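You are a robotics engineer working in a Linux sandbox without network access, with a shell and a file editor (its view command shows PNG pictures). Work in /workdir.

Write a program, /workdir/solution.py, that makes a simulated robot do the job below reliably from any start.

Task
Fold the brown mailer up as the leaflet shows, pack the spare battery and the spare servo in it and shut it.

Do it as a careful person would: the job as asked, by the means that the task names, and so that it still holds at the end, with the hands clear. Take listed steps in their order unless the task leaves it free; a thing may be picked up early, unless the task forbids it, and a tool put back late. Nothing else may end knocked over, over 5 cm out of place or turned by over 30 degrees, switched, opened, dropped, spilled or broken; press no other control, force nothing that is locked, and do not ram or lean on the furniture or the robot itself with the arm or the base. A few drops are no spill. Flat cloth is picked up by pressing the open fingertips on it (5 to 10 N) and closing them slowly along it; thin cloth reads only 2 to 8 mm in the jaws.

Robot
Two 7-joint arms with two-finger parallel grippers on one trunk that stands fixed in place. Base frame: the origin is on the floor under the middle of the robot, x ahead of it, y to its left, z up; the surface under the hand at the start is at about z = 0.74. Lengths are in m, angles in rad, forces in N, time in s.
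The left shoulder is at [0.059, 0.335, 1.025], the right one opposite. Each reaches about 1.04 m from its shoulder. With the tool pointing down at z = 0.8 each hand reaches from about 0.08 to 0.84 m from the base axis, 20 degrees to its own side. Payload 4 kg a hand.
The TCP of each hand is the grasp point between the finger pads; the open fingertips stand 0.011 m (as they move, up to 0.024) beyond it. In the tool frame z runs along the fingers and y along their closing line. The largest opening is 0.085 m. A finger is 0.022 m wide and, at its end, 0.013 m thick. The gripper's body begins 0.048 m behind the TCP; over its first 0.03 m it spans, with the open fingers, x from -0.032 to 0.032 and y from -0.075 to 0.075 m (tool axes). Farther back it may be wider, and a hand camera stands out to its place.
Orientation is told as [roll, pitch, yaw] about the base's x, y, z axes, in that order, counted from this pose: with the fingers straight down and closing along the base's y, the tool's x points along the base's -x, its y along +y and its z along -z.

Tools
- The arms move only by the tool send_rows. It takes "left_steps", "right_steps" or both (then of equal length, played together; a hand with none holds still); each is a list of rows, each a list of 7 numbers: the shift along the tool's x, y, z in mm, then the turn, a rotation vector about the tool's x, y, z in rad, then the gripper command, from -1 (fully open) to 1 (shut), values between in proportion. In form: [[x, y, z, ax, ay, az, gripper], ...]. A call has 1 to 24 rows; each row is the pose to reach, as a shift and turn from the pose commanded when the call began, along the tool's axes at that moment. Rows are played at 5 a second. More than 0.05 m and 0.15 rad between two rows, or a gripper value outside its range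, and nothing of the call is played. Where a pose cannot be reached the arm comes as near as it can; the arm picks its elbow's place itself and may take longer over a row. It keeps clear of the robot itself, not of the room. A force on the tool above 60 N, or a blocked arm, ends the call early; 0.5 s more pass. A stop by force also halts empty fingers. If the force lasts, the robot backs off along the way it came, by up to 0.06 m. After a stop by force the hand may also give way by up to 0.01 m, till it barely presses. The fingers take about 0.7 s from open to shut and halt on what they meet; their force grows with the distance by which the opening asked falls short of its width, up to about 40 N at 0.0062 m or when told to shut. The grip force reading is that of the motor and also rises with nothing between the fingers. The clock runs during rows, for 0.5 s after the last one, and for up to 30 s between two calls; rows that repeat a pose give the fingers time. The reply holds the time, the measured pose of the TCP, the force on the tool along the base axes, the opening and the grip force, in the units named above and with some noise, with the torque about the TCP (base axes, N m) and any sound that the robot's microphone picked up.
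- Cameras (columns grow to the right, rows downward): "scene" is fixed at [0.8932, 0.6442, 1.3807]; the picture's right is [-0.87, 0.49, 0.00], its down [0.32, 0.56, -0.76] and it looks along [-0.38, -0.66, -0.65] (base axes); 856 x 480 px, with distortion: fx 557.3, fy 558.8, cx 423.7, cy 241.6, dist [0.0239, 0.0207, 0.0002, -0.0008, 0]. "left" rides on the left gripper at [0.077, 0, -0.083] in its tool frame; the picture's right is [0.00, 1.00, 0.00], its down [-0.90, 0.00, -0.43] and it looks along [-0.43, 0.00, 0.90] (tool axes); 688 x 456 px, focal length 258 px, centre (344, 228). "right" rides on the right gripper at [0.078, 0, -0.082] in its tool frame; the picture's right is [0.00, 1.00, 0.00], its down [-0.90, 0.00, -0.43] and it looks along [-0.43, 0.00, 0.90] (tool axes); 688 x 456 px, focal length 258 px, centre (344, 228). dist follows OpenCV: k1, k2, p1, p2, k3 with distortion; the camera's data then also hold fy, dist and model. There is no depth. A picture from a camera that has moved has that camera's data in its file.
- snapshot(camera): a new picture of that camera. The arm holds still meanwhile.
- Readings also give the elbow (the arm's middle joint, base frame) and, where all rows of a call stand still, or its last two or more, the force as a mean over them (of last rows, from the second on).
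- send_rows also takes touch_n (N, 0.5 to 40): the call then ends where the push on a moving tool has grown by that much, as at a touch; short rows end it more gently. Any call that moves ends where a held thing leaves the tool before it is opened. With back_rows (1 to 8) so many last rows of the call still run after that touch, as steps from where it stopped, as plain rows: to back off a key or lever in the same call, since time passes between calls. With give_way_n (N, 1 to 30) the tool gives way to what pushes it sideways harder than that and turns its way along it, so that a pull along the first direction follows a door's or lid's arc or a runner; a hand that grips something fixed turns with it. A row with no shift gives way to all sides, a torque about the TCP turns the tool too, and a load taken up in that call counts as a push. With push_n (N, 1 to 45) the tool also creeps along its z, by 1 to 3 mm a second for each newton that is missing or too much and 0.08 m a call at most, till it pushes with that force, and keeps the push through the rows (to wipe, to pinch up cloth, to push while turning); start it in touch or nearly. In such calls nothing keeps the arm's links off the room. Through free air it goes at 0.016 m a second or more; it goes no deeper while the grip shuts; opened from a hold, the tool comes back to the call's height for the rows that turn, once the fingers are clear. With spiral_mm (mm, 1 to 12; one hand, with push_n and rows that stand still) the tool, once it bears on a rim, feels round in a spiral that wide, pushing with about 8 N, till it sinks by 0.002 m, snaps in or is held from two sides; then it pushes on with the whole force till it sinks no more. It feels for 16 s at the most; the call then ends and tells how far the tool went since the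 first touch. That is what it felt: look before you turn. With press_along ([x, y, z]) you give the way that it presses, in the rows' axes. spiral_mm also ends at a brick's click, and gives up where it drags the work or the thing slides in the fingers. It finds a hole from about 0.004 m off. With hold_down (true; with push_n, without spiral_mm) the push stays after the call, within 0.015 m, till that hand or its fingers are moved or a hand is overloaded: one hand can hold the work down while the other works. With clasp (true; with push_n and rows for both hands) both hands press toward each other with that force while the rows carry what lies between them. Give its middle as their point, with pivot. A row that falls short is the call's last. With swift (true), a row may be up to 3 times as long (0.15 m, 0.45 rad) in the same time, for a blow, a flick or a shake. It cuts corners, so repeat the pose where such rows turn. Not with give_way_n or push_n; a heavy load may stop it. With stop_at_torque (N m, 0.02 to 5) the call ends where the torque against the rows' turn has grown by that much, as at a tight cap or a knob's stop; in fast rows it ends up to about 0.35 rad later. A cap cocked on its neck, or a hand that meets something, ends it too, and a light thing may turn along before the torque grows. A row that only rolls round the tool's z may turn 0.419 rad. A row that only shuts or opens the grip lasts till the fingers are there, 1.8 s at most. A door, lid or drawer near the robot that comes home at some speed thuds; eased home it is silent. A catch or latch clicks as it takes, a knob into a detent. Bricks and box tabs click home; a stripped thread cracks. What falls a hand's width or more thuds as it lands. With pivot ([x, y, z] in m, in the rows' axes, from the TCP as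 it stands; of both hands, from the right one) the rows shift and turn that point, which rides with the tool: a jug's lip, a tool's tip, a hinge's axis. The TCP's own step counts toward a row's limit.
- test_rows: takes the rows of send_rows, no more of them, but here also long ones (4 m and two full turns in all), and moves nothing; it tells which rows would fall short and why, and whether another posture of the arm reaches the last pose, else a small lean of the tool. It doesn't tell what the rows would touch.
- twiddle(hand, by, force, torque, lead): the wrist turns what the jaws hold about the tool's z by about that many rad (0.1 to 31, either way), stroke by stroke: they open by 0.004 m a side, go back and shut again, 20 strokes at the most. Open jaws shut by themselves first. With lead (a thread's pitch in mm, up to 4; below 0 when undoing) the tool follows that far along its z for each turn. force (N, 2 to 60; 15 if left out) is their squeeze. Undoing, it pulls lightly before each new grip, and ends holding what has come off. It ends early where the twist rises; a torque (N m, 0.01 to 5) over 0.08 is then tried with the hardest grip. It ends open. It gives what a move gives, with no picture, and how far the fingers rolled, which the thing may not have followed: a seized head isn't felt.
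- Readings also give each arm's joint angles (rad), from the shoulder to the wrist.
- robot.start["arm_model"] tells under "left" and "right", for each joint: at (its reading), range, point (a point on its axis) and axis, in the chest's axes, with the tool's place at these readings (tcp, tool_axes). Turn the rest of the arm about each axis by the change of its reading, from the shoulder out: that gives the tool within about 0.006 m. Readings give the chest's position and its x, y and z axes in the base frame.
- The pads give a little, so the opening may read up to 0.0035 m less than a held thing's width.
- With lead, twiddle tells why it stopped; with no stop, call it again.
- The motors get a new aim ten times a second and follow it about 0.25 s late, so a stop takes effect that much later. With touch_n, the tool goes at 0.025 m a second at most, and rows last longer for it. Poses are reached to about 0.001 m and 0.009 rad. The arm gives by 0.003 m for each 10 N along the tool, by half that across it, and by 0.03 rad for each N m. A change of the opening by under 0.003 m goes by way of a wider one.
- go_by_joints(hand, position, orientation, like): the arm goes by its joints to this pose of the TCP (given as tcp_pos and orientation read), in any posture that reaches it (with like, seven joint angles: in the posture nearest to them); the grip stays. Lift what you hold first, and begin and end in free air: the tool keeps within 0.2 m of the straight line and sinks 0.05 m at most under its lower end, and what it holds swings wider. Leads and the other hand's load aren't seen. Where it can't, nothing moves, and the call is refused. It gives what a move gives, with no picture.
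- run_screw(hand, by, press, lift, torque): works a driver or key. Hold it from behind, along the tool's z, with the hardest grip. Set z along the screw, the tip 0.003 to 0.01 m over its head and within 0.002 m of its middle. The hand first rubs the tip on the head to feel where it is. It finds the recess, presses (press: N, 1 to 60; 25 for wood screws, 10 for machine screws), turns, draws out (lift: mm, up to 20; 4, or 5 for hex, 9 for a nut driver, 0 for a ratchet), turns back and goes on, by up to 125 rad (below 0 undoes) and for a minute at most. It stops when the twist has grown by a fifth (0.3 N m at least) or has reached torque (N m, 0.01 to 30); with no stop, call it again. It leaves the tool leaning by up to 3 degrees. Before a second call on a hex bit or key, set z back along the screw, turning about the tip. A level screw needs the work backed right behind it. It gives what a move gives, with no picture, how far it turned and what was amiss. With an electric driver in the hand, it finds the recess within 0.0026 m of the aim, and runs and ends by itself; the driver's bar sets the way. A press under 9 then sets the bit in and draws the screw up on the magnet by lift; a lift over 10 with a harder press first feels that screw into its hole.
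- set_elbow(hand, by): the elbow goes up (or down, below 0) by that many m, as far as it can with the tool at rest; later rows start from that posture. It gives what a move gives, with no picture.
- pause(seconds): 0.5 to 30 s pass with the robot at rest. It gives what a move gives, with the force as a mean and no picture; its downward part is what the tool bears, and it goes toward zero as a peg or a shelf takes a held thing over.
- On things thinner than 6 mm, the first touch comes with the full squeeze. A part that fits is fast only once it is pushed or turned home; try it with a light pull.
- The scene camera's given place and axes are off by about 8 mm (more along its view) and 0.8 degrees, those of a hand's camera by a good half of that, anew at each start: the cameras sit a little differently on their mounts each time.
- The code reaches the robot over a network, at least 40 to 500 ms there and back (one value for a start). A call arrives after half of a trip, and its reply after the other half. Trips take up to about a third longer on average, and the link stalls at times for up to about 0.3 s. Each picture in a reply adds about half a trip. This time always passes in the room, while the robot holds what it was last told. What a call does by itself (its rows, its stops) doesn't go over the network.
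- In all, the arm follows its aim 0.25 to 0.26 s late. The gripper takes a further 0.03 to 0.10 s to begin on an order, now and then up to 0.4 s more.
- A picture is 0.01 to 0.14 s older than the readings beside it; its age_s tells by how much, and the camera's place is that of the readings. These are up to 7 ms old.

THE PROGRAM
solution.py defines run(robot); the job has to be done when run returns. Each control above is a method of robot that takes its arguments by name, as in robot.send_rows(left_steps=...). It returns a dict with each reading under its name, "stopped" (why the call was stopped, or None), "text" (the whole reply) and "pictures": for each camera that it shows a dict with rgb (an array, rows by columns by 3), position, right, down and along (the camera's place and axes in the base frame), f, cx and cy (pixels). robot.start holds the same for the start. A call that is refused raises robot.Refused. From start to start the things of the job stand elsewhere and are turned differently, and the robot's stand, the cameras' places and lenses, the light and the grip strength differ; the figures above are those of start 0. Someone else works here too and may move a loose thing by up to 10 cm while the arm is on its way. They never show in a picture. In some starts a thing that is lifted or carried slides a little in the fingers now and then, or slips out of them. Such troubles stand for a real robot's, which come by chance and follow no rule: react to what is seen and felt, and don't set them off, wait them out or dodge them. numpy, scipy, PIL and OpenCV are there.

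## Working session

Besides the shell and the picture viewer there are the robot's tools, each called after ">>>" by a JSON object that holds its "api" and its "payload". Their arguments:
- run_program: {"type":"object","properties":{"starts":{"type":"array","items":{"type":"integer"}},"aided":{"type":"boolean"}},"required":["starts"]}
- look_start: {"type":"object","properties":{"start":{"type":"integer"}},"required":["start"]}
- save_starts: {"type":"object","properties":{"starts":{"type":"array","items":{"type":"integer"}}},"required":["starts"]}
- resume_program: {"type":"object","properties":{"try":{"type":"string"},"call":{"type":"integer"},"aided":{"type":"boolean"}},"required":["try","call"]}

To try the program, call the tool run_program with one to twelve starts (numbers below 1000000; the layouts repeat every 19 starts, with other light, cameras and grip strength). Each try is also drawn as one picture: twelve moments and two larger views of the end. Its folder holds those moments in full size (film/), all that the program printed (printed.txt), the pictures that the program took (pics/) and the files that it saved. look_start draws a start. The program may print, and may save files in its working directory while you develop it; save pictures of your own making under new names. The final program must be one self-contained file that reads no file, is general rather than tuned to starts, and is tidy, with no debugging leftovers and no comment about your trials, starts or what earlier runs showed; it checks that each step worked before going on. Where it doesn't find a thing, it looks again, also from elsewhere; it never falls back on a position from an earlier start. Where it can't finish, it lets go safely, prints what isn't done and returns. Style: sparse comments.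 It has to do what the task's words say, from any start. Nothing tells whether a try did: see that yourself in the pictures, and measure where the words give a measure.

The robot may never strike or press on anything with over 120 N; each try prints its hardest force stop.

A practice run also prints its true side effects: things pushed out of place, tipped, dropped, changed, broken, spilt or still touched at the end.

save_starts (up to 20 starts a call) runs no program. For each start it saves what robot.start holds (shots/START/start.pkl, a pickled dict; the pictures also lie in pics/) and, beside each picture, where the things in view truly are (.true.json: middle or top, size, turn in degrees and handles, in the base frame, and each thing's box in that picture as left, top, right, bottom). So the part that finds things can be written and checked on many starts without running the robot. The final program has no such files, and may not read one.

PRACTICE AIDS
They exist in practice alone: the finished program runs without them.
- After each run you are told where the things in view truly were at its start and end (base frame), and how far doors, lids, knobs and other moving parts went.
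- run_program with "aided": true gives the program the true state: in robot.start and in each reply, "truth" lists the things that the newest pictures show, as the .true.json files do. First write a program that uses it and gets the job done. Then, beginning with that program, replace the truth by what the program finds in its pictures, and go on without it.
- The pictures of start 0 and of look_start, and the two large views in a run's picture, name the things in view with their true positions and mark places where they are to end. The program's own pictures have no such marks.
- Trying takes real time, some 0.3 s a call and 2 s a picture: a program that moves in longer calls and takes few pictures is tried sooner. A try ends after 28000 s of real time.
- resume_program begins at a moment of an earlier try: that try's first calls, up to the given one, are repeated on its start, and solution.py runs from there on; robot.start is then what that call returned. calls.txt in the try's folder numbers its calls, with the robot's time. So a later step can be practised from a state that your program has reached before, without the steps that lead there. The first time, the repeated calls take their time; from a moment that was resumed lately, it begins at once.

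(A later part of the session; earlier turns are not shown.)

```bash
cd /workdir && sed -n 520,1110p solution.py
```

```text
        uv, depth = self.project(grid)
        return sample(self.rgb, uv), (sample(self.room, uv) > 4) & (depth > 20)

    def edges(self, frame, angles, panels=None):
        points, across, owner, free = BLANK.edges(angles, frame.from_base(self.eye), panels)
        if not len(points):
            return points, across, owner, free, np.zeros((0, 2)), np.zeros((0, 2))
        uv, depth = self.project(frame.to_base(points))
        normal = self.project(frame.to_base(points + across))[0] - uv
        normal /= lengths(normal)[:, None] + 1e-9
        shown = (sample(self.room, uv[None])[0] > 5) & (depth > 25)
        return tuple(v[shown] for v in (points, across, owner, free, uv, normal))

    def profiles(self, uv, normal, span):
        """The colours across each edge point, and how much the card's colour fades at each pixel on the way."""
        line = uv[:, None] + normal[:, None] * np.arange(-span - 3, span + 4)[:, None]
        tangent = (normal[:, ::-1] * (1, -1))[:, None]
        rgb = np.mean([sample(self.rgb, line + tangent * k) for k in (-2, -1, 0, 1, 2)], 0)
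        warm, n = warmth(rgb), 2 * span + 1
        step = sum(warm[:, k:k + n] - warm[:, 6 - k:6 - k + n] for k in range(3)) / 3
        return rgb, step * (sample(self.room, line)[:, 3:-3] > 2)

    def support(self, frame, angles, panels):
        """By how much the edges of these panels that the picture bears out outnumber the others."""
        _, _, _, free, uv, normal = self.edges(frame, angles, panels)
        if not len(uv):
            return 0
        rgb, step = self.profiles(uv, normal, 2)
        light = np.log(rgb.sum(2) + 15)
        line = np.minimum(abs(light[:, 4:-2] - light[:, 2:-4]).max(1) / .2, 1)
        outline = np.clip((step * (.6, .9, 1, .9, .6)).max(1) / np.maximum(step.max(1), .4), 0, 1)
        card = warmth(rgb[:, :3]).mean(1) > .3
        return (card * np.where(free, np.maximum(outline, .5 * line), .8 * line) - .45).sum()

    def find_outline(self, uv, normal, span):
        """How many pixels along its normal each point lies from a step out of card colour, and if there is one."""
        (rgb, step), rows = self.profiles(uv, normal, span), np.arange(len(uv))
        best = (np.minimum(step, .5 + step / 5) * (1 - .4 * np.linspace(-1, 1, 2 * span + 1) ** 2)).argmax(1)
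        near = rgb[rows[:, None], best[:, None] + np.arange(7)]
        card = near[..., 0] - near[..., 2] * (near[:, 5:, 0].sum(1) / (near[:, 5:, 2].sum(1) + 1))[:, None]
        fall = np.maximum(-np.diff(card), 0) ** 2 + 1e-6
        return best - span + fall @ (np.arange(6) - 2.5) / fall.sum(1), step[rows, best] > .25


def fit(views, frame, angles, spread, panels=None, spans=(14, 8, 5, 3, 3), calibrate=False):
    """Lays the model's outline on the pictures. `spread` tells how far each crease may be from its given angle.

    Returns the frame, the angles and the share of the outline that was found where the model has it.
    """
    creases = [BLANK.NAMES.index(name) for name in spread]
    mounts = {v.side: v.mount for v in views} if calibrate else {}
    prior = 1 / V(30, 30, 10, *spread.values(), *[5, 5, 5, .6, .6, .6] * len(mounts)) ** 2
    n, angles, share = 3 + len(creases), dict(angles), 0
    change = np.r_[np.zeros(n), np.ravel(list(mounts.values()))]
    for span in spans:
        rows, misses, total = [], [], 0
        for view in views:
            points, across, owner, free, uv, normal = view.edges(frame, angles, panels)
            if not free.any():
                continue
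            points, across, owner, uv, normal = (v[free] for v in (points, across, owner, uv, normal))
            miss, found = view.find_outline(uv, normal, span)
            world, out = frame.to_base(points), across @ frame.R.T
            J = np.zeros((len(points), len(prior)))
            J[:, :2] = out[:, :2]
            levers = [np.radians(np.cross(Z, points))] + BLANK.levers(angles, points, owner, creases)
            J[:, 2:n] = np.transpose([(lever * across).sum(1) for lever in levers])
            if calibrate:
                k = n + 6 * list(mounts).index(view.side)
                J[:, k:k + 6] = -np.c_[out @ view.axes, np.radians(np.cross(world - view.eye, out)) @ view.axes]
            rows.append((J * lengths(view.project(world + out)[0] - uv)[:, None])[found])
            misses.append(miss[found])
            total += len(points)
        if not total:
            break
        J, miss, step = np.vstack(rows), np.concatenate(misses), np.zeros(len(prior))
        for scale in span * V(1, .7, .5, .35, .25, .25):
            weight = .1 / (1 + ((miss - J @ step) / scale) ** 2) ** 2
            step = np.linalg.solve(J.T * weight @ J + np.diag(prior), J.T @ (weight * miss) - prior * change)
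        change += step
        frame = frame.moved(*step[:3])
        angles.update({name: angles.get(name, 0) + d for name, d in zip(spread, step[3:])})
        for mount, d in zip(mounts.values(), step[n:].reshape(-1, 6)):
            mount += d
        for view in views:
            view.update()
        share = (abs(miss - J @ step) < 1.5).sum() / max(total, 60)
    return frame, angles, share


def level_grid(xs, ys, z):
    return np.stack(np.meshgrid(xs, ys, [z], indexing='ij'), -1)[:, :, 0]


def table_grid(z):
    return level_grid(np.arange(60., 1000, CELL), np.arange(-560., 700, CELL), z)


def find_blank(views, z):
    """Searches the whole table for the flat blank's outline."""
    grid, half = table_grid(z), 64
    slope, count = np.zeros((2, *grid.shape[:2]), 'f4'), 0
    for view in views:
        rgb, shown = view.from_above(grid)
        step = np.array(np.gradient(blur(warmth(rgb), 1.5)))
        slope += step / np.maximum(np.hypot(*step), .12) * cv2.erode(shown.astype('u1'), np.ones((5, 5)))
        count = count + shown
    slope /= np.maximum(count, 1)
    points, across, _, free = BLANK.edges({}, V(0, 50, 1e4))
    found = []
    for yaw in range(-180, 180, 4):
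        R = rot(Z, yaw)
        i, j = np.round(points[free] @ R.T / CELL + half).astype(int).T[:2]
        kernel = np.zeros((2, 2 * half + 1, 2 * half + 1), 'f4')
        kernel[:, i, j] = -(across[free] @ R.T).T[:2]
        score = sum(cv2.filter2D(s, -1, k, borderType=cv2.BORDER_CONSTANT) for s, k in zip(slope, kernel))
        at = np.unravel_index(score.argmax(), score.shape)
        found.append((score[at] / free.sum(), *grid[at][:2], yaw))
    score, x, y, yaw = max(found)
    return Frame(x, y, yaw, z), score


def search(views, frame, angles, panels):
    """Searches round the mailer's last place for the outline of these panels."""
    shifts = np.array([(x, y, 0) for x in range(-120, 121, 6) for y in range(-120, 121, 6)])
    slopes = []
    for view in views:
        slope = np.dstack(np.gradient(blur(warmth(view.rgb), 3))[::-1])
        slopes.append(slope * ((view.room > 5) / np.maximum(lengths(slope), .04))[..., None])
    found = []
    for turn in range(-48, 49, 4):
        trial, score = frame.moved(0, 0, turn), np.zeros(len(shifts))
        for view, slope in zip(views, slopes):
            points, across, _, free = BLANK.edges(angles, trial.from_base(view.eye), panels)
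            points, across = trial.to_base(points[free][::2]), across[free][::2] @ trial.R.T
            if len(points):
                normal = view.project(points + across)[0] - view.project(points)[0]
                normal /= lengths(normal)[:, None] + 1e-9
                score -= (sample(slope, view.project(points + shifts[:, None])[0]) * normal).sum((1, 2))
        found.append((score.max(), *shifts[score.argmax(), :2], turn))
    return frame.moved(*max(found)[1:])


def hue(rgb, channel):
    """From 0 to 1: how far this colour channel stands out above the other two."""
    tone = np.log(rgb + 10)
    return np.clip((tone[..., channel] - np.delete(tone, channel, -1).max(-1) - .1) / .2, 0, 1)


def find_item(views, item, frame):
    """Searches the whole table for a patch of the item's colour and size."""
    grid = table_grid(frame.origin[2] + 12)
    total, count = 0, 0
    for view in views:
        rgb, shown = view.from_above(grid)
        total, count = total + hue(rgb, ITEMS[item].channel) * shown, count + shown
    radius = np.hypot(*np.mgrid[-48:49:CELL, -48:49:CELL])
    middle, ring = radius < 22, (radius > 38) & (radius < 49)
    colour = (total / np.maximum(count, 1)).astype('f4')
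    score = cv2.filter2D(colour, -1, middle / middle.sum() - 4 * ring / ring.sum())
    score -= np.maximum(lengths(grid - frame.origin) - 400, 0) / 300
    at = np.unravel_index(score.argmax(), score.shape)
    return grid[at] if score[at] > .15 else None


def find_grip(view, item, near):
    """The frame in which the fingers, closing along x, take the item, and the offset of its middle along y."""
    kind, half = ITEMS[item], 70
    u = np.arange(-half, half + 1.)
    grid = near + np.stack([*np.meshgrid(u, u), np.full((len(u), len(u)), 3)], -1)
    rgb, shown = view.from_above(grid)
    colour = (hue(rgb, kind.channel) * shown).astype('f4')
    square = np.stack(np.meshgrid(u[half - 36:half + 37], u[half - 36:half + 37]), -1)
    for boxes, label, offset in kind.faces:
        found = []
        for yaw in range(0, 360, 3):
            local = square @ rot(Z, yaw)[:2, :2]
            depth = [np.minimum(local - b[:2], b[2:] - local).min(2) for b in (label, *boxes)]
            inside = np.clip(np.max(depth[1:], 0) + .5, 0, 1)
            weight = inside * (depth[0] < 0) - (1 - inside) * (np.max(depth[1:], 0) > -7)
            score = cv2.filter2D(colour, -1, weight, borderType=cv2.BORDER_CONSTANT)
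            at = np.unravel_index(score.argmax(), score.shape)
            found.append((score[at] / weight[weight > 0].sum(), *grid[at][:2], yaw))
        score, x, y, yaw = max(found)
        if score > .38:
            return Frame(x, y, yaw, near[2] - 12), offset
    return None


class Table:
    """A map of the table top: how far each place is from its edge and from what stands on it."""
    TINTS = np.array([[1 / 3, 1 / 3, 1 / 3], [2.5, 0, -2.5], [-1.25, 2.5, -1.25]]).T

    def __init__(self, views, frame, items):
        self.grid = table_grid(frame.origin[2])
        covered = self.mask([frame.to_base(BLANK.filling({}))]) | self.grown(self.mask([[p] for p in items]), 44)
        covered = self.grown(covered, 12)
        known = self.grown(covered, 16) & ~covered
        maps = [(view.side, *view.from_above(self.grid)) for view in views]
        patches = []
        for side in SIDES:
            tones = [(np.log(blur(rgb, .9) + 10) @ self.TINTS, shown) for s, rgb, shown in maps if s == side]
            usual = np.median(np.vstack([tone[known & shown] for tone, shown in tones]), 0)
            for tone, shown in tones:
                steep = np.sqrt((np.array(np.gradient(tone, axis=(0, 1))) ** 2).sum((0, 3)))
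                even = shown & (steep < .07) & (abs(tone - usual) < (1.5, .55, .3)).all(2)
                patches.append(cv2.connectedComponents(self.grown(even, -8).astype('u1'))[1])
        free = known.copy()
        for _, patch in itertools.product(range(2), patches):
            met = np.bincount(patch[free], minlength=patch.max() + 1) > 25
            free |= met[patch] & (patch > 0)
        free &= ~known | np.any(patches, 0)
        top = np.zeros(free.shape, 'u1')
        broad = self.grown(self.grown(free, -12), 26)
        cv2.fillConvexPoly(top, cv2.convexHull(cv2.findNonZero(broad.astype('u1'))), 1)
        free = self.grown(self.grown(free | covered, 34), -20)
        self.inside = self.distance(top > 0) - self.distance(top == 0)
        self.clear = self.distance(free | (self.inside < 12))

    def cells(self, points):
        cells = np.round((np.asarray(points)[..., :2] - self.grid[0, 0, :2]) / CELL).astype(int)
        return tuple(np.moveaxis(np.clip(cells, 0, np.array(self.grid.shape[:2]) - 1), -1, 0))

    def at(self, field, points):
        return field[self.cells(points)]

    def mask(self, clouds):
        mask = np.zeros(self.grid.shape[:2], bool)
        for points in clouds:
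            mask[self.cells(points)] = True
        return mask

    def distance(self, mask):
        return cv2.distanceTransform(mask.astype('u1'), cv2.DIST_L2, 5) * CELL

    def grown(self, mask, by):
        return self.distance(~mask) <= by if by > 0 else self.distance(mask) > -by

    def lack(self, field, origins, points, margin):
        """By how much the worst of the points, set off from each origin, misses the margin."""
        return np.maximum(margin - self.at(field, origins[..., None, :] + points), 0).max(-1)

    def crowding(self, pose):
        """How much of the hand is over or close to something that stands on the table."""
        points = hand_points(pose)
        low = points[points[:, 2] < self.grid[0, 0, 2] + 290]
        return np.maximum(15 - self.at(self.clear, low), 0).sum() / 100

    def work_places(self, arms):
        """Where the mailer is to lie for its front and back, for its sides and for its lid."""
        z, R = self.grid[0, 0, 2], rot(Z, -90)
        origins = np.array([(x, y, z) for x in range(315, 600, 5) for y in range(-180, 220, 10)])

        def both(*points):
            return np.array([(s * x, y, 0) for x, y in points for s in SIDES]) @ R.T

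        def with_tuck_hand(s):
            return (self.lack(self.inside, origins, V(s * 28, -98.5, 0)[None] @ R.T, 10)
                    + self.lack(self.inside, origins, V(-s * 160, 0, 0)[None] @ R.T, 30)
                    + np.maximum(arms.stretch(s, origins + R @ V(0, 265, 24)) - 690, 0))

        rim = BLANK.points[::3]
        first = (np.where(origins[:, 1] < 0, with_tuck_hand(RIGHT), with_tuck_hand(LEFT))
                 + self.lack(self.inside, origins, both((78, -46)), 10)
                 + self.lack(self.clear, origins, np.vstack([rim @ R.T, both((15, 264))]), 8)
                 + lengths((origins - V(335, 20, z)) * (.03, .06, 0)))
        off_middle = .06 * lengths(origins - V(465, 20, z))
        second = (self.lack(self.inside, origins, both((200, -26)), 8) + off_middle
                  + self.lack(self.clear, origins, np.vstack([rim[rim[:, 1] < 100] @ R.T, both((230, 0))]), 12))
        third = (self.lack(self.inside, origins, both((80, -50)), 20) + off_middle
                 + self.lack(self.clear, origins, both((110, 100)), 12))
        return [Frame(*origins[cost.argmin(), :2], -90, z) for cost in (first, second, third)]

    def route(self, start, goal, points):
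        """Frames from start to goal that turn the blank where there is most room."""
        pivot, turn = V(0, 60, 0), wrap(goal.yaw - start.yaw)
        a, b = start.to_base(pivot), goal.to_base(pivot)
        vias = (a + b) / 2 + np.array([(x, y, 0) for x in range(-150, 151, 15) for y in range(-150, 151, 15)])

        def along(via, k):
            share = np.interp(k, [0, .2, .8, 1], [0, 0, 1, 1]) if abs(turn) > 20 else k
            middle = via + (a - via) * max(0, 1 - k / .3) + (b - via) * max(0, k / .3 - 7 / 3)
            return middle, start.yaw + turn * share

        cost = .1 * np.hypot(lengths(vias - a), lengths(vias - b))
        for k in np.linspace(0, 1, 21):
            middle, yaw = along(vias, k)
            outline = (points - pivot) @ rot(Z, yaw).T
            cost += (self.lack(self.clear, middle, outline, 10) + np.maximum(100 - self.at(self.inside, middle), 0)
                     + np.maximum(170 - middle[:, 0] - outline[:, 0].min(), 0) / 2)
        frames = [start]
        for k in np.linspace(0, 1, 400):
            middle, yaw = along(vias[cost.argmin()], k)
            frame = Frame(*(middle - rot(Z, yaw) @ pivot)[:2], yaw, a[2])
            if frame.apart(frames[-1]) > 6:
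                frames.append(frame)
        return frames + [goal]

    def parking(self, taken, item, others, arms, s):
        """A place for the item that is clear of the area taken."""
        places = self.grid + V(0, 0, 12)
        stretch = arms.stretch(s, places)
        margins = [self.inside - 40, self.clear - 65, self.distance(~taken) - 55, 670 - stretch, stretch - 290,
                   places[..., 0] - 230, 90 - s * places[..., 1], *[lengths(places - p) - 85 for p in others]]
        cost = np.maximum(-np.array(margins), 0).sum(0) + .03 * lengths(places - item)
        cost += .2 * np.maximum(120 - self.clear, 0)
        return places[np.unravel_index(cost.argmin(), cost.shape)]


FINGER = np.array([(s * x, y, z) for x, y, z in ((11, -3, 0), (11, 3.5, 0), (7.5, 10, -6)) for s in SIDES])
# Ear angles, and the hand's heading and leans at each.
EAR_HAND = {1: ([0, 40, 80, 120, 160], [178, 145, 105, 90, 90], [47, 45, 35, 30, 28], [-3, -14, -24, -25, -25]),
            -1: ([0, 60, 160], [270, 270, 270], [20, 20, 12], [-5, -8, -6])}


def swung(out, a, up=Z):
    return out * cosd(a) + up * sind(a)


def bulge(R, direction, points=TIP):
    """How far the fingertips stand out in that direction."""
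    return float((points @ R.T @ direction).max())


def against(hinge, out, a, length, inset, R):
    """Shut fingers on the outer side of a flap at angle a, their end `inset` from its free edge."""
    along, normal, axis = swung(out, a), swung(out, a - 90), np.cross(out, Z)
    edge, finger = hinge + length * along + 1.5 * normal, unit(R[:, 2] - axis * (R[:, 2] @ axis))
    if finger @ normal > 0:
        aside = np.cross(axis, finger)
        return put(edge + inset * finger + aside * bulge(R, -aside), R)
    return put(edge - inset * along + normal * bulge(R, -normal), R)


def under(hinge, out, a, length, R):
    return against(hinge, out, a, length, np.interp(a, [0, 45, 70], [10, 12, 15]), R)


def ear_pose(s, end, wall, a):
    """Shut fingers on the outer face of the ear of the front (end -1) or back (end 1) wall."""
    keys = EAR_HAND[end]
    R = hand(*[np.interp(a, keys[0], values) for values in keys[1:]], s)
    wall += np.interp(a, [0, 20, 70, 120], [0, 4, 4, 0 if end < 0 else -8])
    inward = swung(end * Y, wall + 90)
    normal = swung(s * X, a - 90, inward)
    spot = V(s * 75, end * 46.5, 1.5) + 25 * swung(end * Y, wall) + 28 * swung(s * X, a, inward)
    return put(spot + normal * (1.5 + bulge(R, -normal, np.vstack([TIP, TIP - 12 * Z]))), R)


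def back_grip(s, a, gap=0):
    """The fingers round the upright tuck, with back wall and lid raised together to angle a."""
    R, radius = hand(0, 0, -np.interp(a, [60, 135], [0, 15]), -s), np.interp(a, [0, 30], [142.6, 144.6])
    return opened(withdrawn(put(V(s * 10, 46.5, 1.5) + radius * swung(Y, a), R), 20.5), gap)


def ear_view(s):
    return put((s * 150, -80, 110), hand(270, 20, -5, s))


def ear_grip(s, back, gap, away=0):
    turn = rot(X, back - 90)
    R = turn @ hand(270, 0, -20, s)
    return opened(withdrawn(put(V(s * 75, 46.5, 1.5) + turn @ V(0, -19, 27), R), away), gap)


def side_pose(s, outer, top, inner, inset, lean):
    """Shut fingers on the outer face of the inner wall."""
    hinge = V(s * 78.3, 0, 1.5) + 53 * swung(s * X, outer) + 6.9 * swung(s * X, outer + top)
    pose = against(hinge, s * X, outer + top + inner, 50.8, inset, hand(270, lean, -10, s))
    return shifted(pose, 0, 0, max(0, .5 + bulge(pose[1], -Z) - pose[0][2] - 24 * pose[1][2, 2]))


def iron_pose(s, top, lean, force):
    """The fingertips' end on the ridge over the top strip, pressing with that force."""
    normal = swung(s * X, 90 - lean)
    ridge = V(s * 78.3, 0, 54.5) + 6.9 * swung(s * X, 90 + top) + 3 * normal
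    return put(ridge - force * normal * V(.8, 0, .4), hand(270, lean, -8, s))


def straddle(s, outer, height, lean, gap):
    """The open hand over a side wall, the end of its outer pad on the outer wall."""
    R, gap = hand(270, lean, -10, s), 4 * round(gap / 4)
    spot = V(s * 78.3, 0, 1.5) + height * swung(s * X, outer) + 1.5 * swung(s * X, outer - 90)
    return put(spot, R, gap, (0, np.sign(R[0, 1]) * s * gap / 2))


def lid_axes(back, lid):
    return V(0, 46.5, 1.5) + 53.1 * swung(Y, back), swung(Y, back + lid), swung(Y, back + lid + 90)


def wing_pose(s, back, lid, a):
    """One finger of the open hand on a wing, the other behind the lid."""
    hinge, along, inward = lid_axes(back, lid)
    R = rot(X, back - 90) @ hand(0, 68, 0, s)
    finger, normal = np.sign(R[:, 1] @ inward), swung(s * X, a - 90, inward)
    spot = hinge + 50 * along + s * 67.3 * X + 31 * swung(s * X, a, inward)
    spot += normal * (1.5 + bulge(R, -normal, FINGER * (1, finger, 1)))
    gap = 4 * round((44 if a < 85 else (spot - hinge) @ inward - 1.5 + np.interp(a, [85, 110], [12, 0])) / 4)
    return put(spot, R, gap, (0, finger * (gap / 2 + 3)))


def tuck_grip(back, lid, tuck, gap, away=0):
    hinge, along, inward = lid_axes(back, lid)
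    R = rot(X, back + lid + tuck - 90) @ hand(0, 72)
    return opened(withdrawn(put(hinge + 89.5 * along + 32 * X + 28 * swung(along, tuck, inward), R), away), gap)


def corner_pose(back, slope, inset, tilt, gap):
    """The open hand over the corner of lid and tuck, the end of its rear pad on the lid."""
    hinge, along, inward = lid_axes(back, slope - back)
    R, gap = rot(X, tilt) @ hand(180, 20), 4 * round(gap / 4)
    return put(hinge + (89.5 - inset) * along - 1.5 * inward + 32 * X, R, gap, (-11, np.sign(R[1, 1]) * gap / 2))


def corner_key(slope, tuck):
    """The numbers for corner_pose at which the front pad bends the tuck to this angle."""
    span = -25 * X - 1.5 * Z - 28 * swung(X, tuck) - 1.5 * swung(X, tuck - 90)
    return slope, 25, wrap(slope + bearing(span[::2])), norm(span)


class Bench:
    """The two hands, and what their cameras last told about the table, the mailer and the items."""

    def __init__(self, robot):
        self.arms = Arms(robot)
        self.mount = {s: np.zeros(6) for s in SIDES}
        self.z, self.frame, self.table, self.places, self.carried = 740., None, None, [], None
        self.angles, self.doubt, self.items, self.packed, self.holding = {}, {}, {}, {}, {}

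    def view(self, s):
        picture = self.arms.call('snapshot', camera=NAME[s])['pictures'][NAME[s]]
        return View(picture, s, self.mount[s], [self.arms.pose(k) for k in SIDES])

    def views_from(self, x, y, apart, height, heading):
        self.arms.reach({s: (V(x, y - s * apart, self.z + height), hand(s * heading), 85) for s in SIDES})
        return [self.view(s) for s in SIDES]

    def scan(self):
        """Looks over the table, farther to each side if need be, till the flat blank is found."""
        for y in 30, -110, 170:
            views = self.views_from(430, y, 150, 350, 180) + self.views_from(510, y + 30, 170, 300, 0)
            frame, score = find_blank(views, self.z)
            if score > .15:
                return views, frame
        raise Failed('the flat mailer was not found')

    def survey(self):
        """Finds the flat blank and the items, maps the table and corrects the cameras' mounts."""
        views, frame = self.scan()
        x, y, _ = frame.to_base((0, 50, 0))
        views += self.views_from(max(x, 400), y, 120, 200, -90)
        self.frame = fit(views, frame, {}, {}, spans=(14, 14, 8, 5, 3, 3), calibrate=True)[0]
        shares = [fit([view], self.frame, {}, {}, spans=(2,))[2] for view in views[-2:]]
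        check(min(shares) > .6, 'the mailer has moved')
        s = self.nearer_hand(self.frame.origin)
        over = put(self.frame.to_base((0, 30, 25)), hand(-s * 90))
        self.arms.reach({s: over, -s: shifted(self.arms.aim[-s], 0, s * 80, 0)})
        check(self.arms.play({s: [shifted(over, 0, 0, -45)]}, step=2, touch_n=3), 'the table was not felt')
        self.arms.wait(.5)
        self.z = self.arms.tip(s)[2] - 3
        self.arms.lift(s)
        self.frame = fit(views, Frame(*self.frame.origin[:2], self.frame.yaw, self.z), {}, {}, calibrate=True)[0]
        self.confirm()
        self.find_items(views)
        self.table = Table(views, self.frame, list(self.items.values()))

    def find_items(self, views):
        for item in sorted(ITEMS.keys() - self.packed.keys()):
            spot = find_item(views, item, self.frame)
            if spot is None:
                spot = find_item(views + self.views_from(400, 0, 220, 350, 90), item, self.frame)
            check(spot is not None, f'the {item} was not found')
            self.items[item] = spot

    def overview(self, unsure=()):
        """Looks at the mailer from high above."""
        self.let_go()
        x, y, _ = self.frame.origin
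        self.rise(230)
        views = self.views_from(np.clip(x + 40, 430, 520), np.clip(y, -60, 100), 150, 290, 0)
        self.locate(views, dict(unsure))
        return views

    def inspect(self, *sides, unsure):
        """Looks at the upper parts of the box from the front and the side."""
        self.reach({s: put((s * 165, -80, 190), hand(0, 45, 0, s), 85) for s in sides})
        self.look(unsure=unsure)

    def look(self, *sides, unsure=()):
        self.locate([self.view(s) for s in sides or SIDES], dict(unsure))

    def locate(self, views, unsure):
        """Updates the frame and the angles. `unsure` gives the ranges of the creases that may be anywhere."""
        known = ~BLANK.beyond(unsure)
        spread = {name: 5 if len(views) > 1 else 1 for name, a in self.angles.items() if a and name[0] != 'top'}
        frame, angles, share = fit(views, self.frame, self.angles, spread, known)
        if share < (.5 if self.holding else .8) or frame.apart(self.frame) > 8:
            again = fit(views, search(views, self.frame, self.angles, known), self.angles, spread, known)
            if again[2] > share + .07:
                frame, angles, share = again
        check(share > .3, 'the mailer is not in sight')
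        for k, (name, (low, high)) in enumerate(unsure.items()):
            panels = BLANK.beyond([name]) & ~BLANK.beyond(list(unsure)[k + 1:])
            angles[name] = max(sweep(low, high, 2), key=lambda a: sum(
                view.support(frame, {**angles, name: a}, panels) for view in views))
            spread[name] = 3
        if unsure:
            frame, angles, _ = fit(views, frame, angles, spread, spans=(6, 4, 3))
        self.frame, self.angles = frame, angles

    def angle(self, *names):
        return [self.angles.get(name, 0) for name in names]

    def room_at(self, pose):
        """How far the hand keeps from the card, at this pose in the room and on its way down to it."""
        card = self.frame.to_base(BLANK.filling(self.angles))
        return min(clearance(withdrawn(pose, d), card[card[:, 2] > self.z + 8]) for d in (0, 40, 80, 120))

    def nearer_hand(self, point):
        return min(SIDES, key=lambda s: norm(point - self.arms.shoulder[s]))

    def reach(self, goals, top=0):
        self.arms.reach({s: self.frame.pose(pose) for s, pose in goals.items()}, self.z + top)

    def arrive(self, goals, top=0):
        """Brings the hands to poses at the mailer and makes sure that it is still there."""
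        self.reach(goals, top)
        self.confirm()

    def confirm(self):
        before = self.frame
        self.look()
        check(self.frame.apart(before) < 20, 'the mailer has moved')

    def move(self, s, poses, step=25):
        stopped = self.arms.play({s: [self.frame.pose(pose) for pose in poses]}, step)
        check(not stopped, f'the {NAME[s]} hand was stopped ({stopped})')

    def rise(self, height):
        lack = {s: self.z + height - self.arms.tip(s)[2] for s in SIDES}
        paths = {s: [shifted(self.arms.aim[s], 0, 0, lack[s])] for s in SIDES if lack[s] > 5}
        if paths:
            self.arms.play(paths, 40)

    def let_go(self, *sides, by=70):
        for s in sides or SIDES:
            if s in self.holding:
                self.arms.lift(s, by=by, gap=self.holding.pop(s))

    def hold_flat(self, s, spot, R, force, bias, other, top):
        """Presses the blank on the table, leaning against the push that is to come."""
        pose = put((*spot, bulge(R, -Z) + 5), R)
        self.arrive({s: shifted(pose, 0, 0, 35), -s: other}, top)
        self.holding[s] = None
        self.move(s, [shifted(pose, 0, 0, 12), shifted(pose, 0, 0, 3), pose])
        self.arms.bear(s, force)
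        if any(bias):
            self.arms.bear(s, force, .8 * (self.frame.R @ V(*bias, 0) + self.arms.force(s) * (1, 1, 0)))

    def hold_front(self, s, other, place):
        """Pinches the front wall, takes the mailer to its place by it and presses it down."""
        def pinch(z, gap):
            return opened(put((s * 42, -46.5 - 40 * cosd(self.angles['front']), z), hand(0, 20, 0, s)), gap)

        if s in self.holding:
            return self.arrive({-s: other})
        self.let_go(-s)
        self.arrive({s: pinch(85, 26), -s: shifted(other, -s * 40, 0, 30)}, 150)
        self.holding[s] = 26
        self.move(s, [pinch(75, 26), pinch(35, 26), pinch(35, 26), pinch(35, 0), pinch(35, 0)])
        check(self.arms.gap(s) < 8, 'the front wall was not pinched')
        if self.frame.apart(place) > 20:
            self.frame = place
            self.reach({-s: shifted(other, -s * 40, 0, 80)})
            self.move(s, [pinch(35, 0)] * 2, 10)
        self.arms.bear(s, 12)
        self.arrive({-s: other})

    def hold_rim(self, s, other):
        """Presses on top of a side wall."""
        def rim(above):
            return put((s * 79.8, -15, 58.5 + above), hand(0, 15, -20, s), 0, (-4, 0))

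        if s in self.holding:
            return self.arrive({-s: other})
        self.let_go(-s)
        self.arrive({s: rim(25), -s: other}, 150)
        self.holding[s] = None
        self.move(s, [rim(6), rim(2)])
        self.arms.bear(s, 35)
        self.look()
```

```bash
cd /workdir && sed -n 1110,1608p solution.py
```

```text
        self.look()


class Job(Bench):
    # Pairs of opposite edges to clasp: on the flat blank, and once its back stands.
    CLASPS = [[((117, 68), (-117, 68)), ((28, 236), (28, -98.5))], [((189, 24), (-189, 24))]]
    # Spots beside the blank that the fingers need.
    FLAT_ROOM = [(-140, 68, 0), (140, 68, 0), (0, 265, 0), (0, -125, 0)]
    SIDE_ROOM = [(s * x, y, 0) for s in SIDES for x, y in ((225, -26), (215, 0), (215, 24), (150, 75), (150, -75))]

    def lay_out(self):
        self.survey()
        self.places = self.table.work_places(self.arms)

    def sight(self, item):
        """Looks at the item from near by. Returns the hand, its best grasp and the item's offset from that."""
        spot = self.items[item]
        s, near = self.nearer_hand(spot), bool(self.angles) and norm(spot - self.frame.to_base((0, 50, 0))) < 240
        heading = 180 - s * 80
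        hovers = [put(spot + (200 if near else 110) * Z - 45 * hand(a)[:, 0], hand(a), 70)
                  for a in heading + s * V(0, 50, -50, 100)]
        self.arms.reach({s: min(hovers, key=self.table.crowding), -s: self.arms.rest(-s)},
                        self.z + (230 if self.angles else 35))
        found = find_grip(self.view(s), item, spot)
        check(found, f'the {item} has moved')
        grip, offset = found
        self.items[item] = grip.to_base((0, offset, 12))
        ways = sorted([found, (grip.moved(0, 0, 180), -offset)], key=lambda way: abs(wrap(way[0].yaw - 90 - heading)))
        grasps = [(way.pose(opened(put((0, 0, 5.5), hand(-90, lean, -8)), ITEMS[item].width + 22)), offset)
                  for lean in (0, 12, -12) for way, offset in ways]
        costs = [max(self.table.crowding(pose), 1) + near * max(8 - self.room_at(pose), 0) for pose, _ in grasps]
        return s, *grasps[np.argmin(costs)]

    def pick(self, s, item, pose):
        self.arms.reach({s: withdrawn(pose, 120)})
        self.holding[s] = pose[2]
        check(not self.arms.play({s: [withdrawn(pose, 22)]}), f'the hand met something over the {item}')
        check(not self.arms.play({s: [pose]}, step=5, touch_n=5), f'a finger came down on the {item}')
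        self.arms.play({s: [opened(pose, gap) for gap in (pose[2] - 16, pose[2] - 22, 0, 0)]})
        check(self.arms.gap(s) > 10, f'the {item} was not gripped')
        self.carried = s, item, self.arms.aim[s]
        self.arms.play({s: [withdrawn(self.arms.aim[s], d) for d in (5, 25)]})

    def put_down(self, s, item, pose):
        """Lowers the held item till it rests, opens a little and draws back."""
        self.arms.play({s: [shifted(pose, 0, 0, 14)]})
        self.carried = None
        check(self.arms.gap(s) > 10, f'the {item} slipped out')
        self.holding[s] = gap = self.arms.gap(s) + 10
        self.arms.play({s: [shifted(pose, 0, 0, -1)]}, step=3, touch_n=4)
        self.arms.play({s: [withdrawn(opened(self.arms.aim[s], gap), d) for d in (0, 0, 0, 6, 20, 75)]})
        del self.holding[s]

    def set_down(self, s, item, pose):
        self.arms.reach({s: shifted(pose, 0, 0, 25)}, self.z + (254 if self.angles else 60))
        self.put_down(s, item, pose)

    def clear_way(self, taken):
        """Sets aside an item that lies in the area taken, if there is one."""
        room = self.table.distance(~taken)
        for item, spot in self.items.items():
            if self.table.at(room, spot) < 38:
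                others = [p for other, p in self.items.items() if other != item]
                place = self.table.parking(taken, spot, others, self.arms, self.nearer_hand(spot))
                if self.table.at(room, place) < self.table.at(room, spot) + 12:
                    continue
                s, pose, _ = self.sight(item)
                self.pick(s, item, pose)
                turns = [rot(Z, a) for a in (0, 45, -45, 90, -90, 135, -135, 180)]
                poses = [(place + R @ (pose[0] - self.items[item]), R @ pose[1], 0) for R in turns]
                self.set_down(s, item, min(poses, key=self.table.crowding))
                return True
        return False

    def herd(self, stage):
        """Clears the way and slides the blank, stroke by stroke, to the place for this stage."""
        goal, filling = self.places[stage], BLANK.filling({}, 8)
        near_half = np.vstack([filling[filling[:, 1] < 100], self.SIDE_ROOM])
        outline = near_half if stage else np.vstack([filling, self.FLAT_ROOM])
        for _ in range(9):
            self.find_items(self.overview())
            route = self.table.route(self.frame, goal, outline)
            later = [] if stage else self.table.route(goal, self.places[1], near_half)
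            taken = self.table.mask([f.to_base(outline) for f in route] + [f.to_base(near_half) for f in later])
            if self.clear_way(self.table.grown(taken, 6)):
                continue
            if self.frame.apart(goal) >= 8:
                route, clasp = max((self.clasp(route, ends) for ends in self.CLASPS[stage]), key=lambda c: len(c[0]))
                self.slide(route, clasp, 80 + 70 * stage)
            if self.frame.apart(goal) < 8:
                return
        raise Failed('the mailer did not get to its place')

    def clasp(self, route, ends):
        """As much of the route as the hands can follow at these two edges, and their poses there."""
        right, left = sorted((V(*end, 0) for end in ends), key=lambda end: self.frame.to_base(end)[1])
        spot, out = {RIGHT: right, LEFT: left}, {s: s * unit(right - left) for s in SIDES}

        def within_reach(frame):
            tips = {s: frame.to_base(spot[s] + 11 * out[s] + 24 * Z) for s in SIDES}
            return (frame.R @ out[LEFT])[1] > cosd(58) and all(
                250 < self.arms.stretch(s, tip) < 715 and tip[0] > 190 for s, tip in tips.items())

        route = list(itertools.takewhile(within_reach, route))

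        def pose(s, play, z):
            middle = route[len(route) // 2]
            ahead = middle.R.T @ (middle.to_base(spot[s]) - self.arms.shoulder[s])
            return put(spot[s] + (11 + play) * out[s] + z * Z, hand(bearing(out[s] * np.sign(out[s] @ ahead))))

        return route, pose

    def slide(self, route, clasp, top):
        """Takes the blank between two fingertips and moves it along the route."""
        check(len(route) > 1, 'the mailer is out of reach')
        self.arrive({s: clasp(s, 9, 45) for s in SIDES}, top)
        close = (7, 15), (7, 4), (7, .3), (3, .3), (0, .3), (-2, .3), (-2, .3)
        stopped = self.arms.play({s: [self.frame.pose(clasp(s, *key)) for key in close]
                                  + [f.pose(clasp(s, -2, .3)) for f in route[1:] + route[-1:]] for s in SIDES})
        check(not stopped, f'the hands were stopped while sliding the mailer ({stopped})')
        self.frame, leave = route[-1], ((0, .3), (4, 1), (6, 10), (6, 90))
        self.arms.play({s: [self.frame.pose(clasp(s, *key)) for key in leave] for s in SIDES})
        self.look()

    def pry(self, s, hinge, out, length, R, overlap, limit):
        """Lifts a flat flap by friction on its cut edge, so that it stays a little bent."""
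        def pose(a, inset, z):
            return put(V(*hinge, z) + (length - inset) * swung(out, a) + 11 * out, R)

        self.reach({s: pose(0, -5, 14)})
        push = (-5, 4), (-5, .5), (-2, 0), (0, -1), (3, -2), (.7 * overlap, -3), (overlap, -3.5), (overlap, -3.5)
        self.move(s, [pose(0, *key) for key in push])
        self.move(s, [pose(a, overlap, min(a, 30) / 10 - 3.5) for a in (2, 4, 6, *sweep(9, limit, 4), limit)])
        away = pose(limit - 5, -10, 0)
        self.move(s, [pose(limit, overlap / 2, 0), pose(limit, -2, 0), away, shifted(away, *20 * out + 25 * Z)])

    def first_hand(self):
        return LEFT if self.places[0].origin[1] < 0 else RIGHT

    def raise_front(self):
        s, R = self.first_hand(), hand(90)

        def pose(a):
            return under(V(s * 36, -46.5, 1.5), -Y, a, 52, R)

        self.doubt = {'front': (0, 100)} if self.angles else {}
        if self.frame.apart(self.places[0]) > 20:
            self.herd(0)
        self.hold_flat(-s, (-s * 28, 28), hand(135, -20, 26, s), 35, (0, -5), put((-s * 28, -125, 70), R), 120)
        self.look(unsure=self.doubt)
        self.doubt = {'front': (0, 100)}
        if self.angle('front')[0] < 14:
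            self.pry(s, (-s * 28, -46.5), -Y, 52, R, 9, 55)
            self.look(unsure={'front': (0, 46)})
            check(self.angles['front'] > 12, 'the front wall did not lift')
        path = [pose(a) for a in (*sweep(self.angles['front'], 150, 10), 150)]
        self.move(s, [shifted(path[0], 0, y, z) for y, z in ((-22, 10), (-20, 0), (-8, 0))] + path)
        self.arms.wait(8)
        self.move(s, [pose(a) for a in (140, 128, 116, *sweep(104, 70, 6))])
        self.arms.lift(s)
        self.let_go()
        self.angles.update({'front': 86, ('front ear', RIGHT): -10, ('front ear', LEFT): -10})
        self.look(unsure={'front': (0, 110)})
        check(self.angles['front'] > 76, 'the front wall did not stay up')

    def raise_back(self):
        s, self.doubt = -self.first_hand(), {'back': (0, 100), 'tuck': (0, 80)}
        back, tuck = self.angle('back', 'tuck')
        if back > 50:
            return
        if back < 15 and self.frame.apart(self.places[0]) > 25:
            self.herd(0)
        if back < 15 and tuck < 35:
            self.bend_tuck(s)
        ready = shifted(back_grip(s, back, 56), 0, 11, 60)
        self.hold_flat(-s, (-s * 160, 0), hand(90, 28, 0, -s), 30, (0, 0), ready, 140)
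        self.look()
        self.holding[s] = 56
        close = (11, 56), (6, 42), (2, 28), (0, 14), (0, 0), (0, 0), (0, 0)
        self.move(s, [shifted(back_grip(s, back, gap), 0, y, 0) for y, gap in close])
        self.move(s, [back_grip(s, a) for a in sweep(back + 4, 137, 6)])
        self.arms.wait(6)
        self.move(s, [back_grip(s, a) for a in sweep(130, 80, 8)] + [back_grip(s, 80, gap) for gap in (20, 40, 60, 60)]
                  + [shifted(back_grip(s, 80, 60), 0, 0, 60)])
        del self.holding[s]
        self.let_go()
        self.angles.update(back=78, lid=1, tuck=6)
        self.overview({'back': (0, 100)})
        check(self.angles['back'] > 50, 'the back wall did not stay up')

    def bend_tuck(self, s):
        """Stands the tuck up, to give the fingers something to take the back by."""
        R, hinge, ready = hand(-90, -5, 0, -s), V(s * 15, 189.1, 1.5), put((s * 30, 260, 120), hand(-90))
        self.reach({s: shifted(ready, s * 30, -5, 40)}, 150)
        self.hold_flat(-s, (-s * 25, 155), hand(-62, 15, -30, -s), 30, (0, 4), ready, 150)
        self.look()
        if self.angle('tuck')[0] < 14:
            self.pry(s, hinge[:2], Y, 47, hand(-90), 9, 48)
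            self.look(unsure={'tuck': (0, 46)})
            check(self.angles['tuck'] > 10, 'the tuck did not lift')
        up = [under(hinge, Y, a, 47, R) for a in (*sweep(self.angles['tuck'], 105, 9), 105)]
        down = [under(hinge, Y, a, 47, R) for a in sweep(95, 45, 10)]
        self.move(s, [shifted(up[0], 0, y, z) for y, z in ((14, 10), (12, 0), (5, 0))] + up)
        self.move(s, down + [shifted(down[-1], 0, 10, z) for z in (10, 60)])
        self.look(unsure={'tuck': (0, 80)})
        self.let_go(by=100)
        check(self.angles['tuck'] > 32, 'the tuck did not stay up')

    def fold_ear(self, s, end):
        wall = 'back' if end > 0 else 'front'
        ear = wall + ' ear', s
        self.doubt = {'back': (45, 95), ear: (-30, 120)}
        self.hold_front(-s, ear_view(s), self.places[1])

        def pose(a):
            return ear_pose(s, end, self.angles[wall], a)

        start = np.clip(self.angle(ear)[0], -25, 40)
        behind = shifted(pose(start), 0, end * 8, 0)
        self.reach({s: shifted(behind, s * 45, 0, 45)})
        self.move(s, [shifted(behind, s * 25, 0, 5), behind] + [pose(a) for a in (*sweep(start, 160, 12), 160)])
        self.arms.wait(5)
        self.move(s, [pose(a) for a in sweep(150, 80, 8)]
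                  + [shifted(pose(75), s * x, 0, z) for x, z in ((10, 0), (45, 40), (55, 70))])
        self.angles[ear] = 90
        self.look(unsure=self.doubt)
        check(self.angles[ear] > 70, f'the {NAME[s]} {ear[0]} did not stay in')

    def roll_side(self, s):
        outer, ears = ('outer', s), {(wall + ' ear', s): (40, 120) for wall in ('front', 'back')}
        self.doubt = {'back': (45, 95), outer: (0, 96), ('inner', s): (0, 100)}
        self.hold_front(-s, ear_view(s), self.places[1])
        if self.angle(outer)[0] < 30:
            self.look(unsure=ears)
            for end, a in zip((-1, 1), self.angle(*ears)):
                if a < 83:
                    self.fold_ear(s, end)
            self.raise_side(s)
        if self.angles[outer] < 80:
            self.iron(s)
        if self.angles['back'] < 78:
            self.hold_back(-s)
        self.lock(s)

    def raise_side(self, s):
        outer, top, inner = ('outer', s), ('top', s), ('inner', s)
        self.doubt = {'back': (45, 95), outer: (0, 96), inner: (0, 100)}
        self.angles[top] = 0
        self.arms.bear(-s, 22)
        if self.angle(inner)[0] < 16:
            self.arrive({s: put((s * 205, -26, 80), hand(180, 0, 0, s))})
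            self.pry(s, (s * 133, -26), s * X, 55.3, hand(180, 0, 0, s), 8, 61)
            self.look(unsure={inner: (0, 50)})
            check(self.angles[inner] > 12, f'the {NAME[s]} side did not lift')
        o, i = self.angle(outer, inner)
        keys = [(o, 0, i, 15, 15), (o + 3, 4, i + 15, 17, 17), (o + 22, 7, i + 17, 18, 20), (60, 7, i + 17, 17, 16),
                (93, 10, i + 17, 15, 12), (92, 15, 95, 14, 12)]
        path = [side_pose(s, *key) for key in keyed(keys, 7)]
        self.reach({s: shifted(path[0], s * 15, 0, 30)})
        self.move(s, [shifted(path[0], s * x, 0, 0) for x in (15, 5)] + path)
        self.arms.wait(1)
        leave = (0, 12), (5, 26), (15, 42), (35, 58), (65, 66), (95, 60)
        self.move(s, [shifted(path[-1], s * x, 0, z) for x, z in leave])
        self.angles[top] = 3
        self.look(unsure={outer: (0, 80), inner: (0, 80)})
        check(self.angles[outer] > 30, f'the {NAME[s]} side did not stay up')

    def iron(self, s):
        """Creases the top strip, which is too narrow to fold along with the inner wall."""
        o, t, i = self.angle(('outer', s), ('top', s), ('inner', s))
        path = [side_pose(s, *key) for key in keyed([(o, t, i, 45, 30), (90, t + 3, i + 3, 45, 30)], 8)]
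        keys = (10, 30, 5), (20, 30, 12), (35, 28, 18), (55, 20, 22), (75, 8, 26), (92, 0, 30)
        self.reach({s: shifted(path[0], s * 15, 0, 0)})
        self.move(s, path + [iron_pose(s, *key) for key in keys for _ in range(3)])
        self.arms.wait(6)
        leave = (0, 2), (4, 10), (12, 22), (20, 40), (20, 55)
        self.move(s, [shifted(iron_pose(s, 90, 0, 0), s * x, 0, z) for x, z in leave])
        self.angles['top', s] = 52
        self.look(unsure={'back': (45, 95)})

    def hold_back(self, s):
        """Holds the back wall upright by its ear, so that the other ear lies wholly inside the side wall."""
        self.let_go(s)
        self.arrive({s: ear_grip(s, self.angles['back'], 28, 50)})
        back = self.angles['back']
        self.holding[s] = 26
        self.move(s, [ear_grip(s, back, gap) for gap in (28, 28, 0, 0)])
        self.move(s, [shifted(ear_grip(s, a, 0), 0, 0, -3) for a in (*sweep(back, 88, 5), 88)])
        self.angles['back'] = 88
        self.look(unsure={'back': (45, 95)})
        check(self.angles['back'] > 80, 'the back wall did not come upright')

    def lock(self, s):
        """Swings the inner wall down between the open fingers and drags its tab into the slot."""
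        keys = [(45, 44, 32, 44), (70, 44, 27, 44), (91, 45, 18, 40), (91, 37, 10, 38), (91, 30, 4, 32),
                (91, 26, 0, 24), (91, 27, 0, 20), (91, 28, 0, 16), (91, 29, 0, 12), (91, 31, 0, 8), (91, 31, 0, 4)]
        path = [straddle(s, *key) for key in keyed(keys[2 * (self.angles['outer', s] > 80):], 7)]
        self.reach({s: shifted(path[0], s * 10, 0, 55)})
        self.holding[s], self.arms.heard = 30, ''
        self.move(s, [shifted(path[0], s * x, 0, z) for x, z in ((5, 25), (3, 10))] + path)
        for height in 25, 19, 13:
            if 'click' not in self.arms.heard:
                self.move(s, [straddle(s, 91, height, 0, 4)])
        self.let_go(s)
        self.angles.update({('outer', s): 90, ('top', s): 85, ('inner', s): 94})
        self.look(unsure={('outer', s): (30, 96)})
        if self.angles['outer', s] > 80:
            seat = put((s * 74, 0, 61), hand(270, 0, -10, s))
            self.move(s, [shifted(seat, 0, 0, z) for z in (25, 12, 3, 0)])
            self.arms.bear(s, 35)
            self.arms.lift(s)
        self.let_go()
        self.angles.update({('top', s): 90, ('inner', s): 90})
        check('click' in self.arms.heard, f'the tab of the {NAME[s]} side did not click home')

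    def settle(self):
        """Takes the box to the place where both hands can get at its lid."""
        if self.frame.apart(self.places[2]) > 25:
            self.hold_front(LEFT, put((170, -40, 130), hand(0, 10)), self.places[2])
            self.let_go()

    def pack(self, item):
        self.settle()
        if not self.peer_in(item):
            self.find_items(self.overview())
        if item in self.packed:
            return
        s, grasp, offset = self.sight(item)
        if self.room_at(grasp) < 4 and not self.in_box(item):
            away = self.frame.moved(*80 * unit((self.frame.origin - self.items[item])[:2]))
            self.hold_front(-s, put((s * 230, -40, 200), hand(90)), away)
            self.let_go()
            s, grasp, offset = self.sight(item)
        check(self.room_at(grasp) > 0, f'there is no room to grip the {item}')
        self.pick(s, item, grasp)
        x, y, _ = self.frame.from_base(self.items[item])
        slot = -np.sign(sum(self.packed.values()) or s)
        pose = put((slot * 27, 8 - offset, 12.5), hand(-90, -slot * 12, -8))
        above = withdrawn(pose, 70)
        if y > 40:
            x = np.copysign(max(abs(x), 200), x)
            self.arms.reach({s: (self.frame.to_base((x, y, above[0][2])), *self.arms.aim[s][1:])})
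        self.reach({s: shifted(above, np.clip(x, -200, 200) - above[0][0], -10, 0)})
        check(self.arms.gap(s) > 10, f'the {item} slipped out')
        self.look(-s)
        self.items[item] = self.frame.to_base((slot * 27, 8, 15))
        self.reach({s: above})
        self.put_down(s, item, self.frame.pose(pose))
        self.peer_in(item)
        check(item in self.packed, f'the {item} does not lie well in the box')

    def in_box(self, item):
        return (abs(self.frame.from_base(self.items[item])[:2]) < (78, 50)).all()

    def peer_in(self, item):
        """Whether the item is in the box. It counts as packed if it leaves room for the wings and the tuck."""
        if not self.in_box(item):
            return False
        s = min(SIDES, key=lambda s: norm(self.arms.aim[s][0] - self.frame.origin))
        self.arms.reach({s: self.frame.pose(put((-s * 55, -15, 175), hand(0, 0, 0, s))), -s: self.arms.rest(-s)})
        view = self.view(s)
        self.locate([view], {})
        found = find_grip(view, item, self.frame.to_base((0, 0, 15)))
        if found:
            grip, offset = found
            self.items[item] = grip.to_base((0, offset, 12))
            corners = self.frame.from_base(grip.to_base([(i * 15, offset + j * 22, 0) for i in SIDES for j in SIDES]))
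            if abs(corners[:, 0]).max() < 60 and corners[:, 1].min() > -32:
                self.packed[item] = corners[:, 0].mean()
        return bool(found)

    def fold_wing(self, s):
        self.doubt = {('wing', s): (0, 120)}
        self.settle()
        self.hold_rim(-s, shifted(wing_pose(s, *self.angle('back', 'lid'), 0), s * 60, 10, 20))
        back, lid = self.angle('back', 'lid')
        start, inward = wing_pose(s, back, lid, 0), lid_axes(back, lid)[2]
        keys = [(back, lid, 0), (back + 1, 8, 12), (back + 1, 12, 40), (back + 1, 9, 75), (back, 4, 100),
                (back, 0, 130), (back, 0, 163)]
        self.move(s, [shifted(start, s * 60, 10, 0)] + [shifted(start, *s * x * X - 10 * inward) for x in (30, 0)]
                  + [wing_pose(s, *key) for key in keyed(keys, 8)])
        self.arms.wait(6)
        path = [wing_pose(s, back, 0, a) for a in (152, 140, 128, 116, 108, 101, 95, 89, 83, 77, 70)]
        self.move(s, path + [shifted(path[-1], s * 50, 0, 20)])
        self.angles['wing', s] = 95
        self.reach({s: put((s * 100, -110, 200), hand(180, 0, 0, s), 85)})
        self.look(unsure=self.doubt)
        check(self.angles['wing', s] > 84, f'the {NAME[s]} wing did not stay in')

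    def fold_tuck(self):
        self.doubt = {'tuck': (0, 90)}
        self.settle()
        self.hold_rim(LEFT, tuck_grip(*self.angle('back', 'lid', 'tuck'), 40, 90))
        back, lid, tuck = self.angle('back', 'lid', 'tuck')

        def grip(a, gap=0, away=0):
            return tuck_grip(back, lid, a, gap, away)

        self.holding[RIGHT] = 40
        self.move(RIGHT, [grip(tuck, 40, 55)] + [grip(tuck, gap) for gap in (40, 20, 0, 0)]
                  + [grip(a) for a in sweep(tuck, 100, 7)])
        self.arms.wait(3)
        self.move(RIGHT, [grip(a) for a in sweep(93, 62, 7)] + [grip(55, gap) for gap in (16, 32, 32)]
                  + [grip(55, 32, 90)])
        del self.holding[RIGHT]
        self.angles['tuck'] = 53
        self.inspect(RIGHT, unsure=self.doubt)
        check(self.angles['tuck'] > 35, 'the tuck did not stay bent')

    def shut_lid(self):
        """Tips the lid with the rear finger while the front one bends the tuck in past the front wall."""
        self.doubt = {'lid': (0, 100), 'tuck': (30, 100)}
        self.settle()
        self.hold_rim(LEFT, put((130, 0, 260), hand(180, 20), 80))
        back, lid = self.angle('back', 'lid')
        keys = [(back + lid, 15, 0, 80), (115, 20, -6, 80)] if back + lid < 115 else [(back + lid, 25, -14, 80)]
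        keys += [(145, 25, -14, 80), (145, 25, -13, 56)]
        keys += [corner_key(*key) for key in ((144, 75), (143, 95), (143, 133), (143, 133), (151, 133), (158, 118))]
        keys += [(158, 25, 15, 48), (170, 28, 5, 52), (184, 30, 0, 56)]
        path = [corner_pose(back, *key) for pair in zip(keys, keys[1:]) for key in keyed(pair, 6)]
        self.reach({RIGHT: shifted(path[0], 0, 8, 70)})
        self.move(RIGHT, [shifted(path[0], 0, 8, 0)] + path)
        self.arms.wait(8)
        self.move(RIGHT, [shifted(path[-1], 0, 0, z) for z in (3, 6, 9, 12, 16, 24, 40, 80)])
        self.angles.update(front=86, back=90, lid=91, tuck=88)
        self.check_lid()

    def square_up(self):
        """Pushes the back and the front wall upright, as the tuck's spring spreads them."""
        for end in 1, -1:
            path = [against(V(26, end * 46.5, 1.5), end * Y, a, 52, 14, hand(180, 20)) for a in sweep(76, 97, 3)]
            above = shifted(path[0], 0, end * 5, 100)
            self.hold_rim(LEFT, above)
            self.move(RIGHT, [shifted(above, 0, 0, -70)] + path + path[::-1] + [above])
        self.angles.update(front=90, back=90)
        self.check_lid()

    def check_lid(self):
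        self.let_go()
        self.arms.wait(3)
        self.inspect(*SIDES, unsure={'lid': (0, 102)})
        check(sum(self.angle('back', 'lid')) > 168, 'the lid did not stay shut')

    def release(self):
        """Puts back what is being carried and frees both hands."""
        for s in SIDES:
            self.arms.sync(s)
        carried, self.carried = self.carried, None
        if carried and self.arms.gap(carried[0]) > 10:
            self.set_down(*carried)
        for s in SIDES:
            self.holding.setdefault(s, None)
        self.let_go()
        self.rise(230)

    def stages(self):
        return [('finding the things', self.lay_out),
                ('raising the front wall', self.raise_front),
                ('raising the back wall', self.raise_back),
                ('moving the mailer back', self.herd, 1),
                *[(f'folding the {NAME[s]} {wall} ear', self.fold_ear, s, end)
                  for s in SIDES for wall, end in (('front', -1), ('back', 1))],
                *[(f'rolling the {NAME[s]} side', self.roll_side, s) for s in (LEFT, RIGHT)],
                *[(f'packing the {item}', self.pack, item) for item in ITEMS],
                ('folding the left wing', self.fold_wing, LEFT),
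                ('folding the tuck', self.fold_tuck),
                ('folding the right wing', self.fold_wing, RIGHT),
                ('shutting the lid', self.shut_lid),
                ('squaring the box', self.square_up)]

    def attempt(self, name, stage, *args):
        """Runs a stage; after a mishap it lets go, finds the mailer again and tries anew."""
        self.doubt = {}
        for tries in range(4):
            try:
                if tries:
                    self.release()
                if tries and self.table:
                    self.overview(self.doubt)
                for s in SIDES:
                    if s not in self.holding and self.arms.flipped(s):
                        self.arms.unwind(s)
                stage(*args)
                return True
            except (Failed, ValueError, cv2.error, self.arms.robot.Refused) as trouble:
                print(f'{name}: {trouble}')
        return False


def run(robot):
    job = Job(robot)
    stages = job.stages()
    while stages and job.attempt(*stages[0]):
        stages.pop(0)
    if stages:
        job.attempt('letting go', job.release)
        print('Not done: ' + ', '.join(stage[0] for stage in stages))
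    else:
        print('The mailer is folded, packed and shut.')
```

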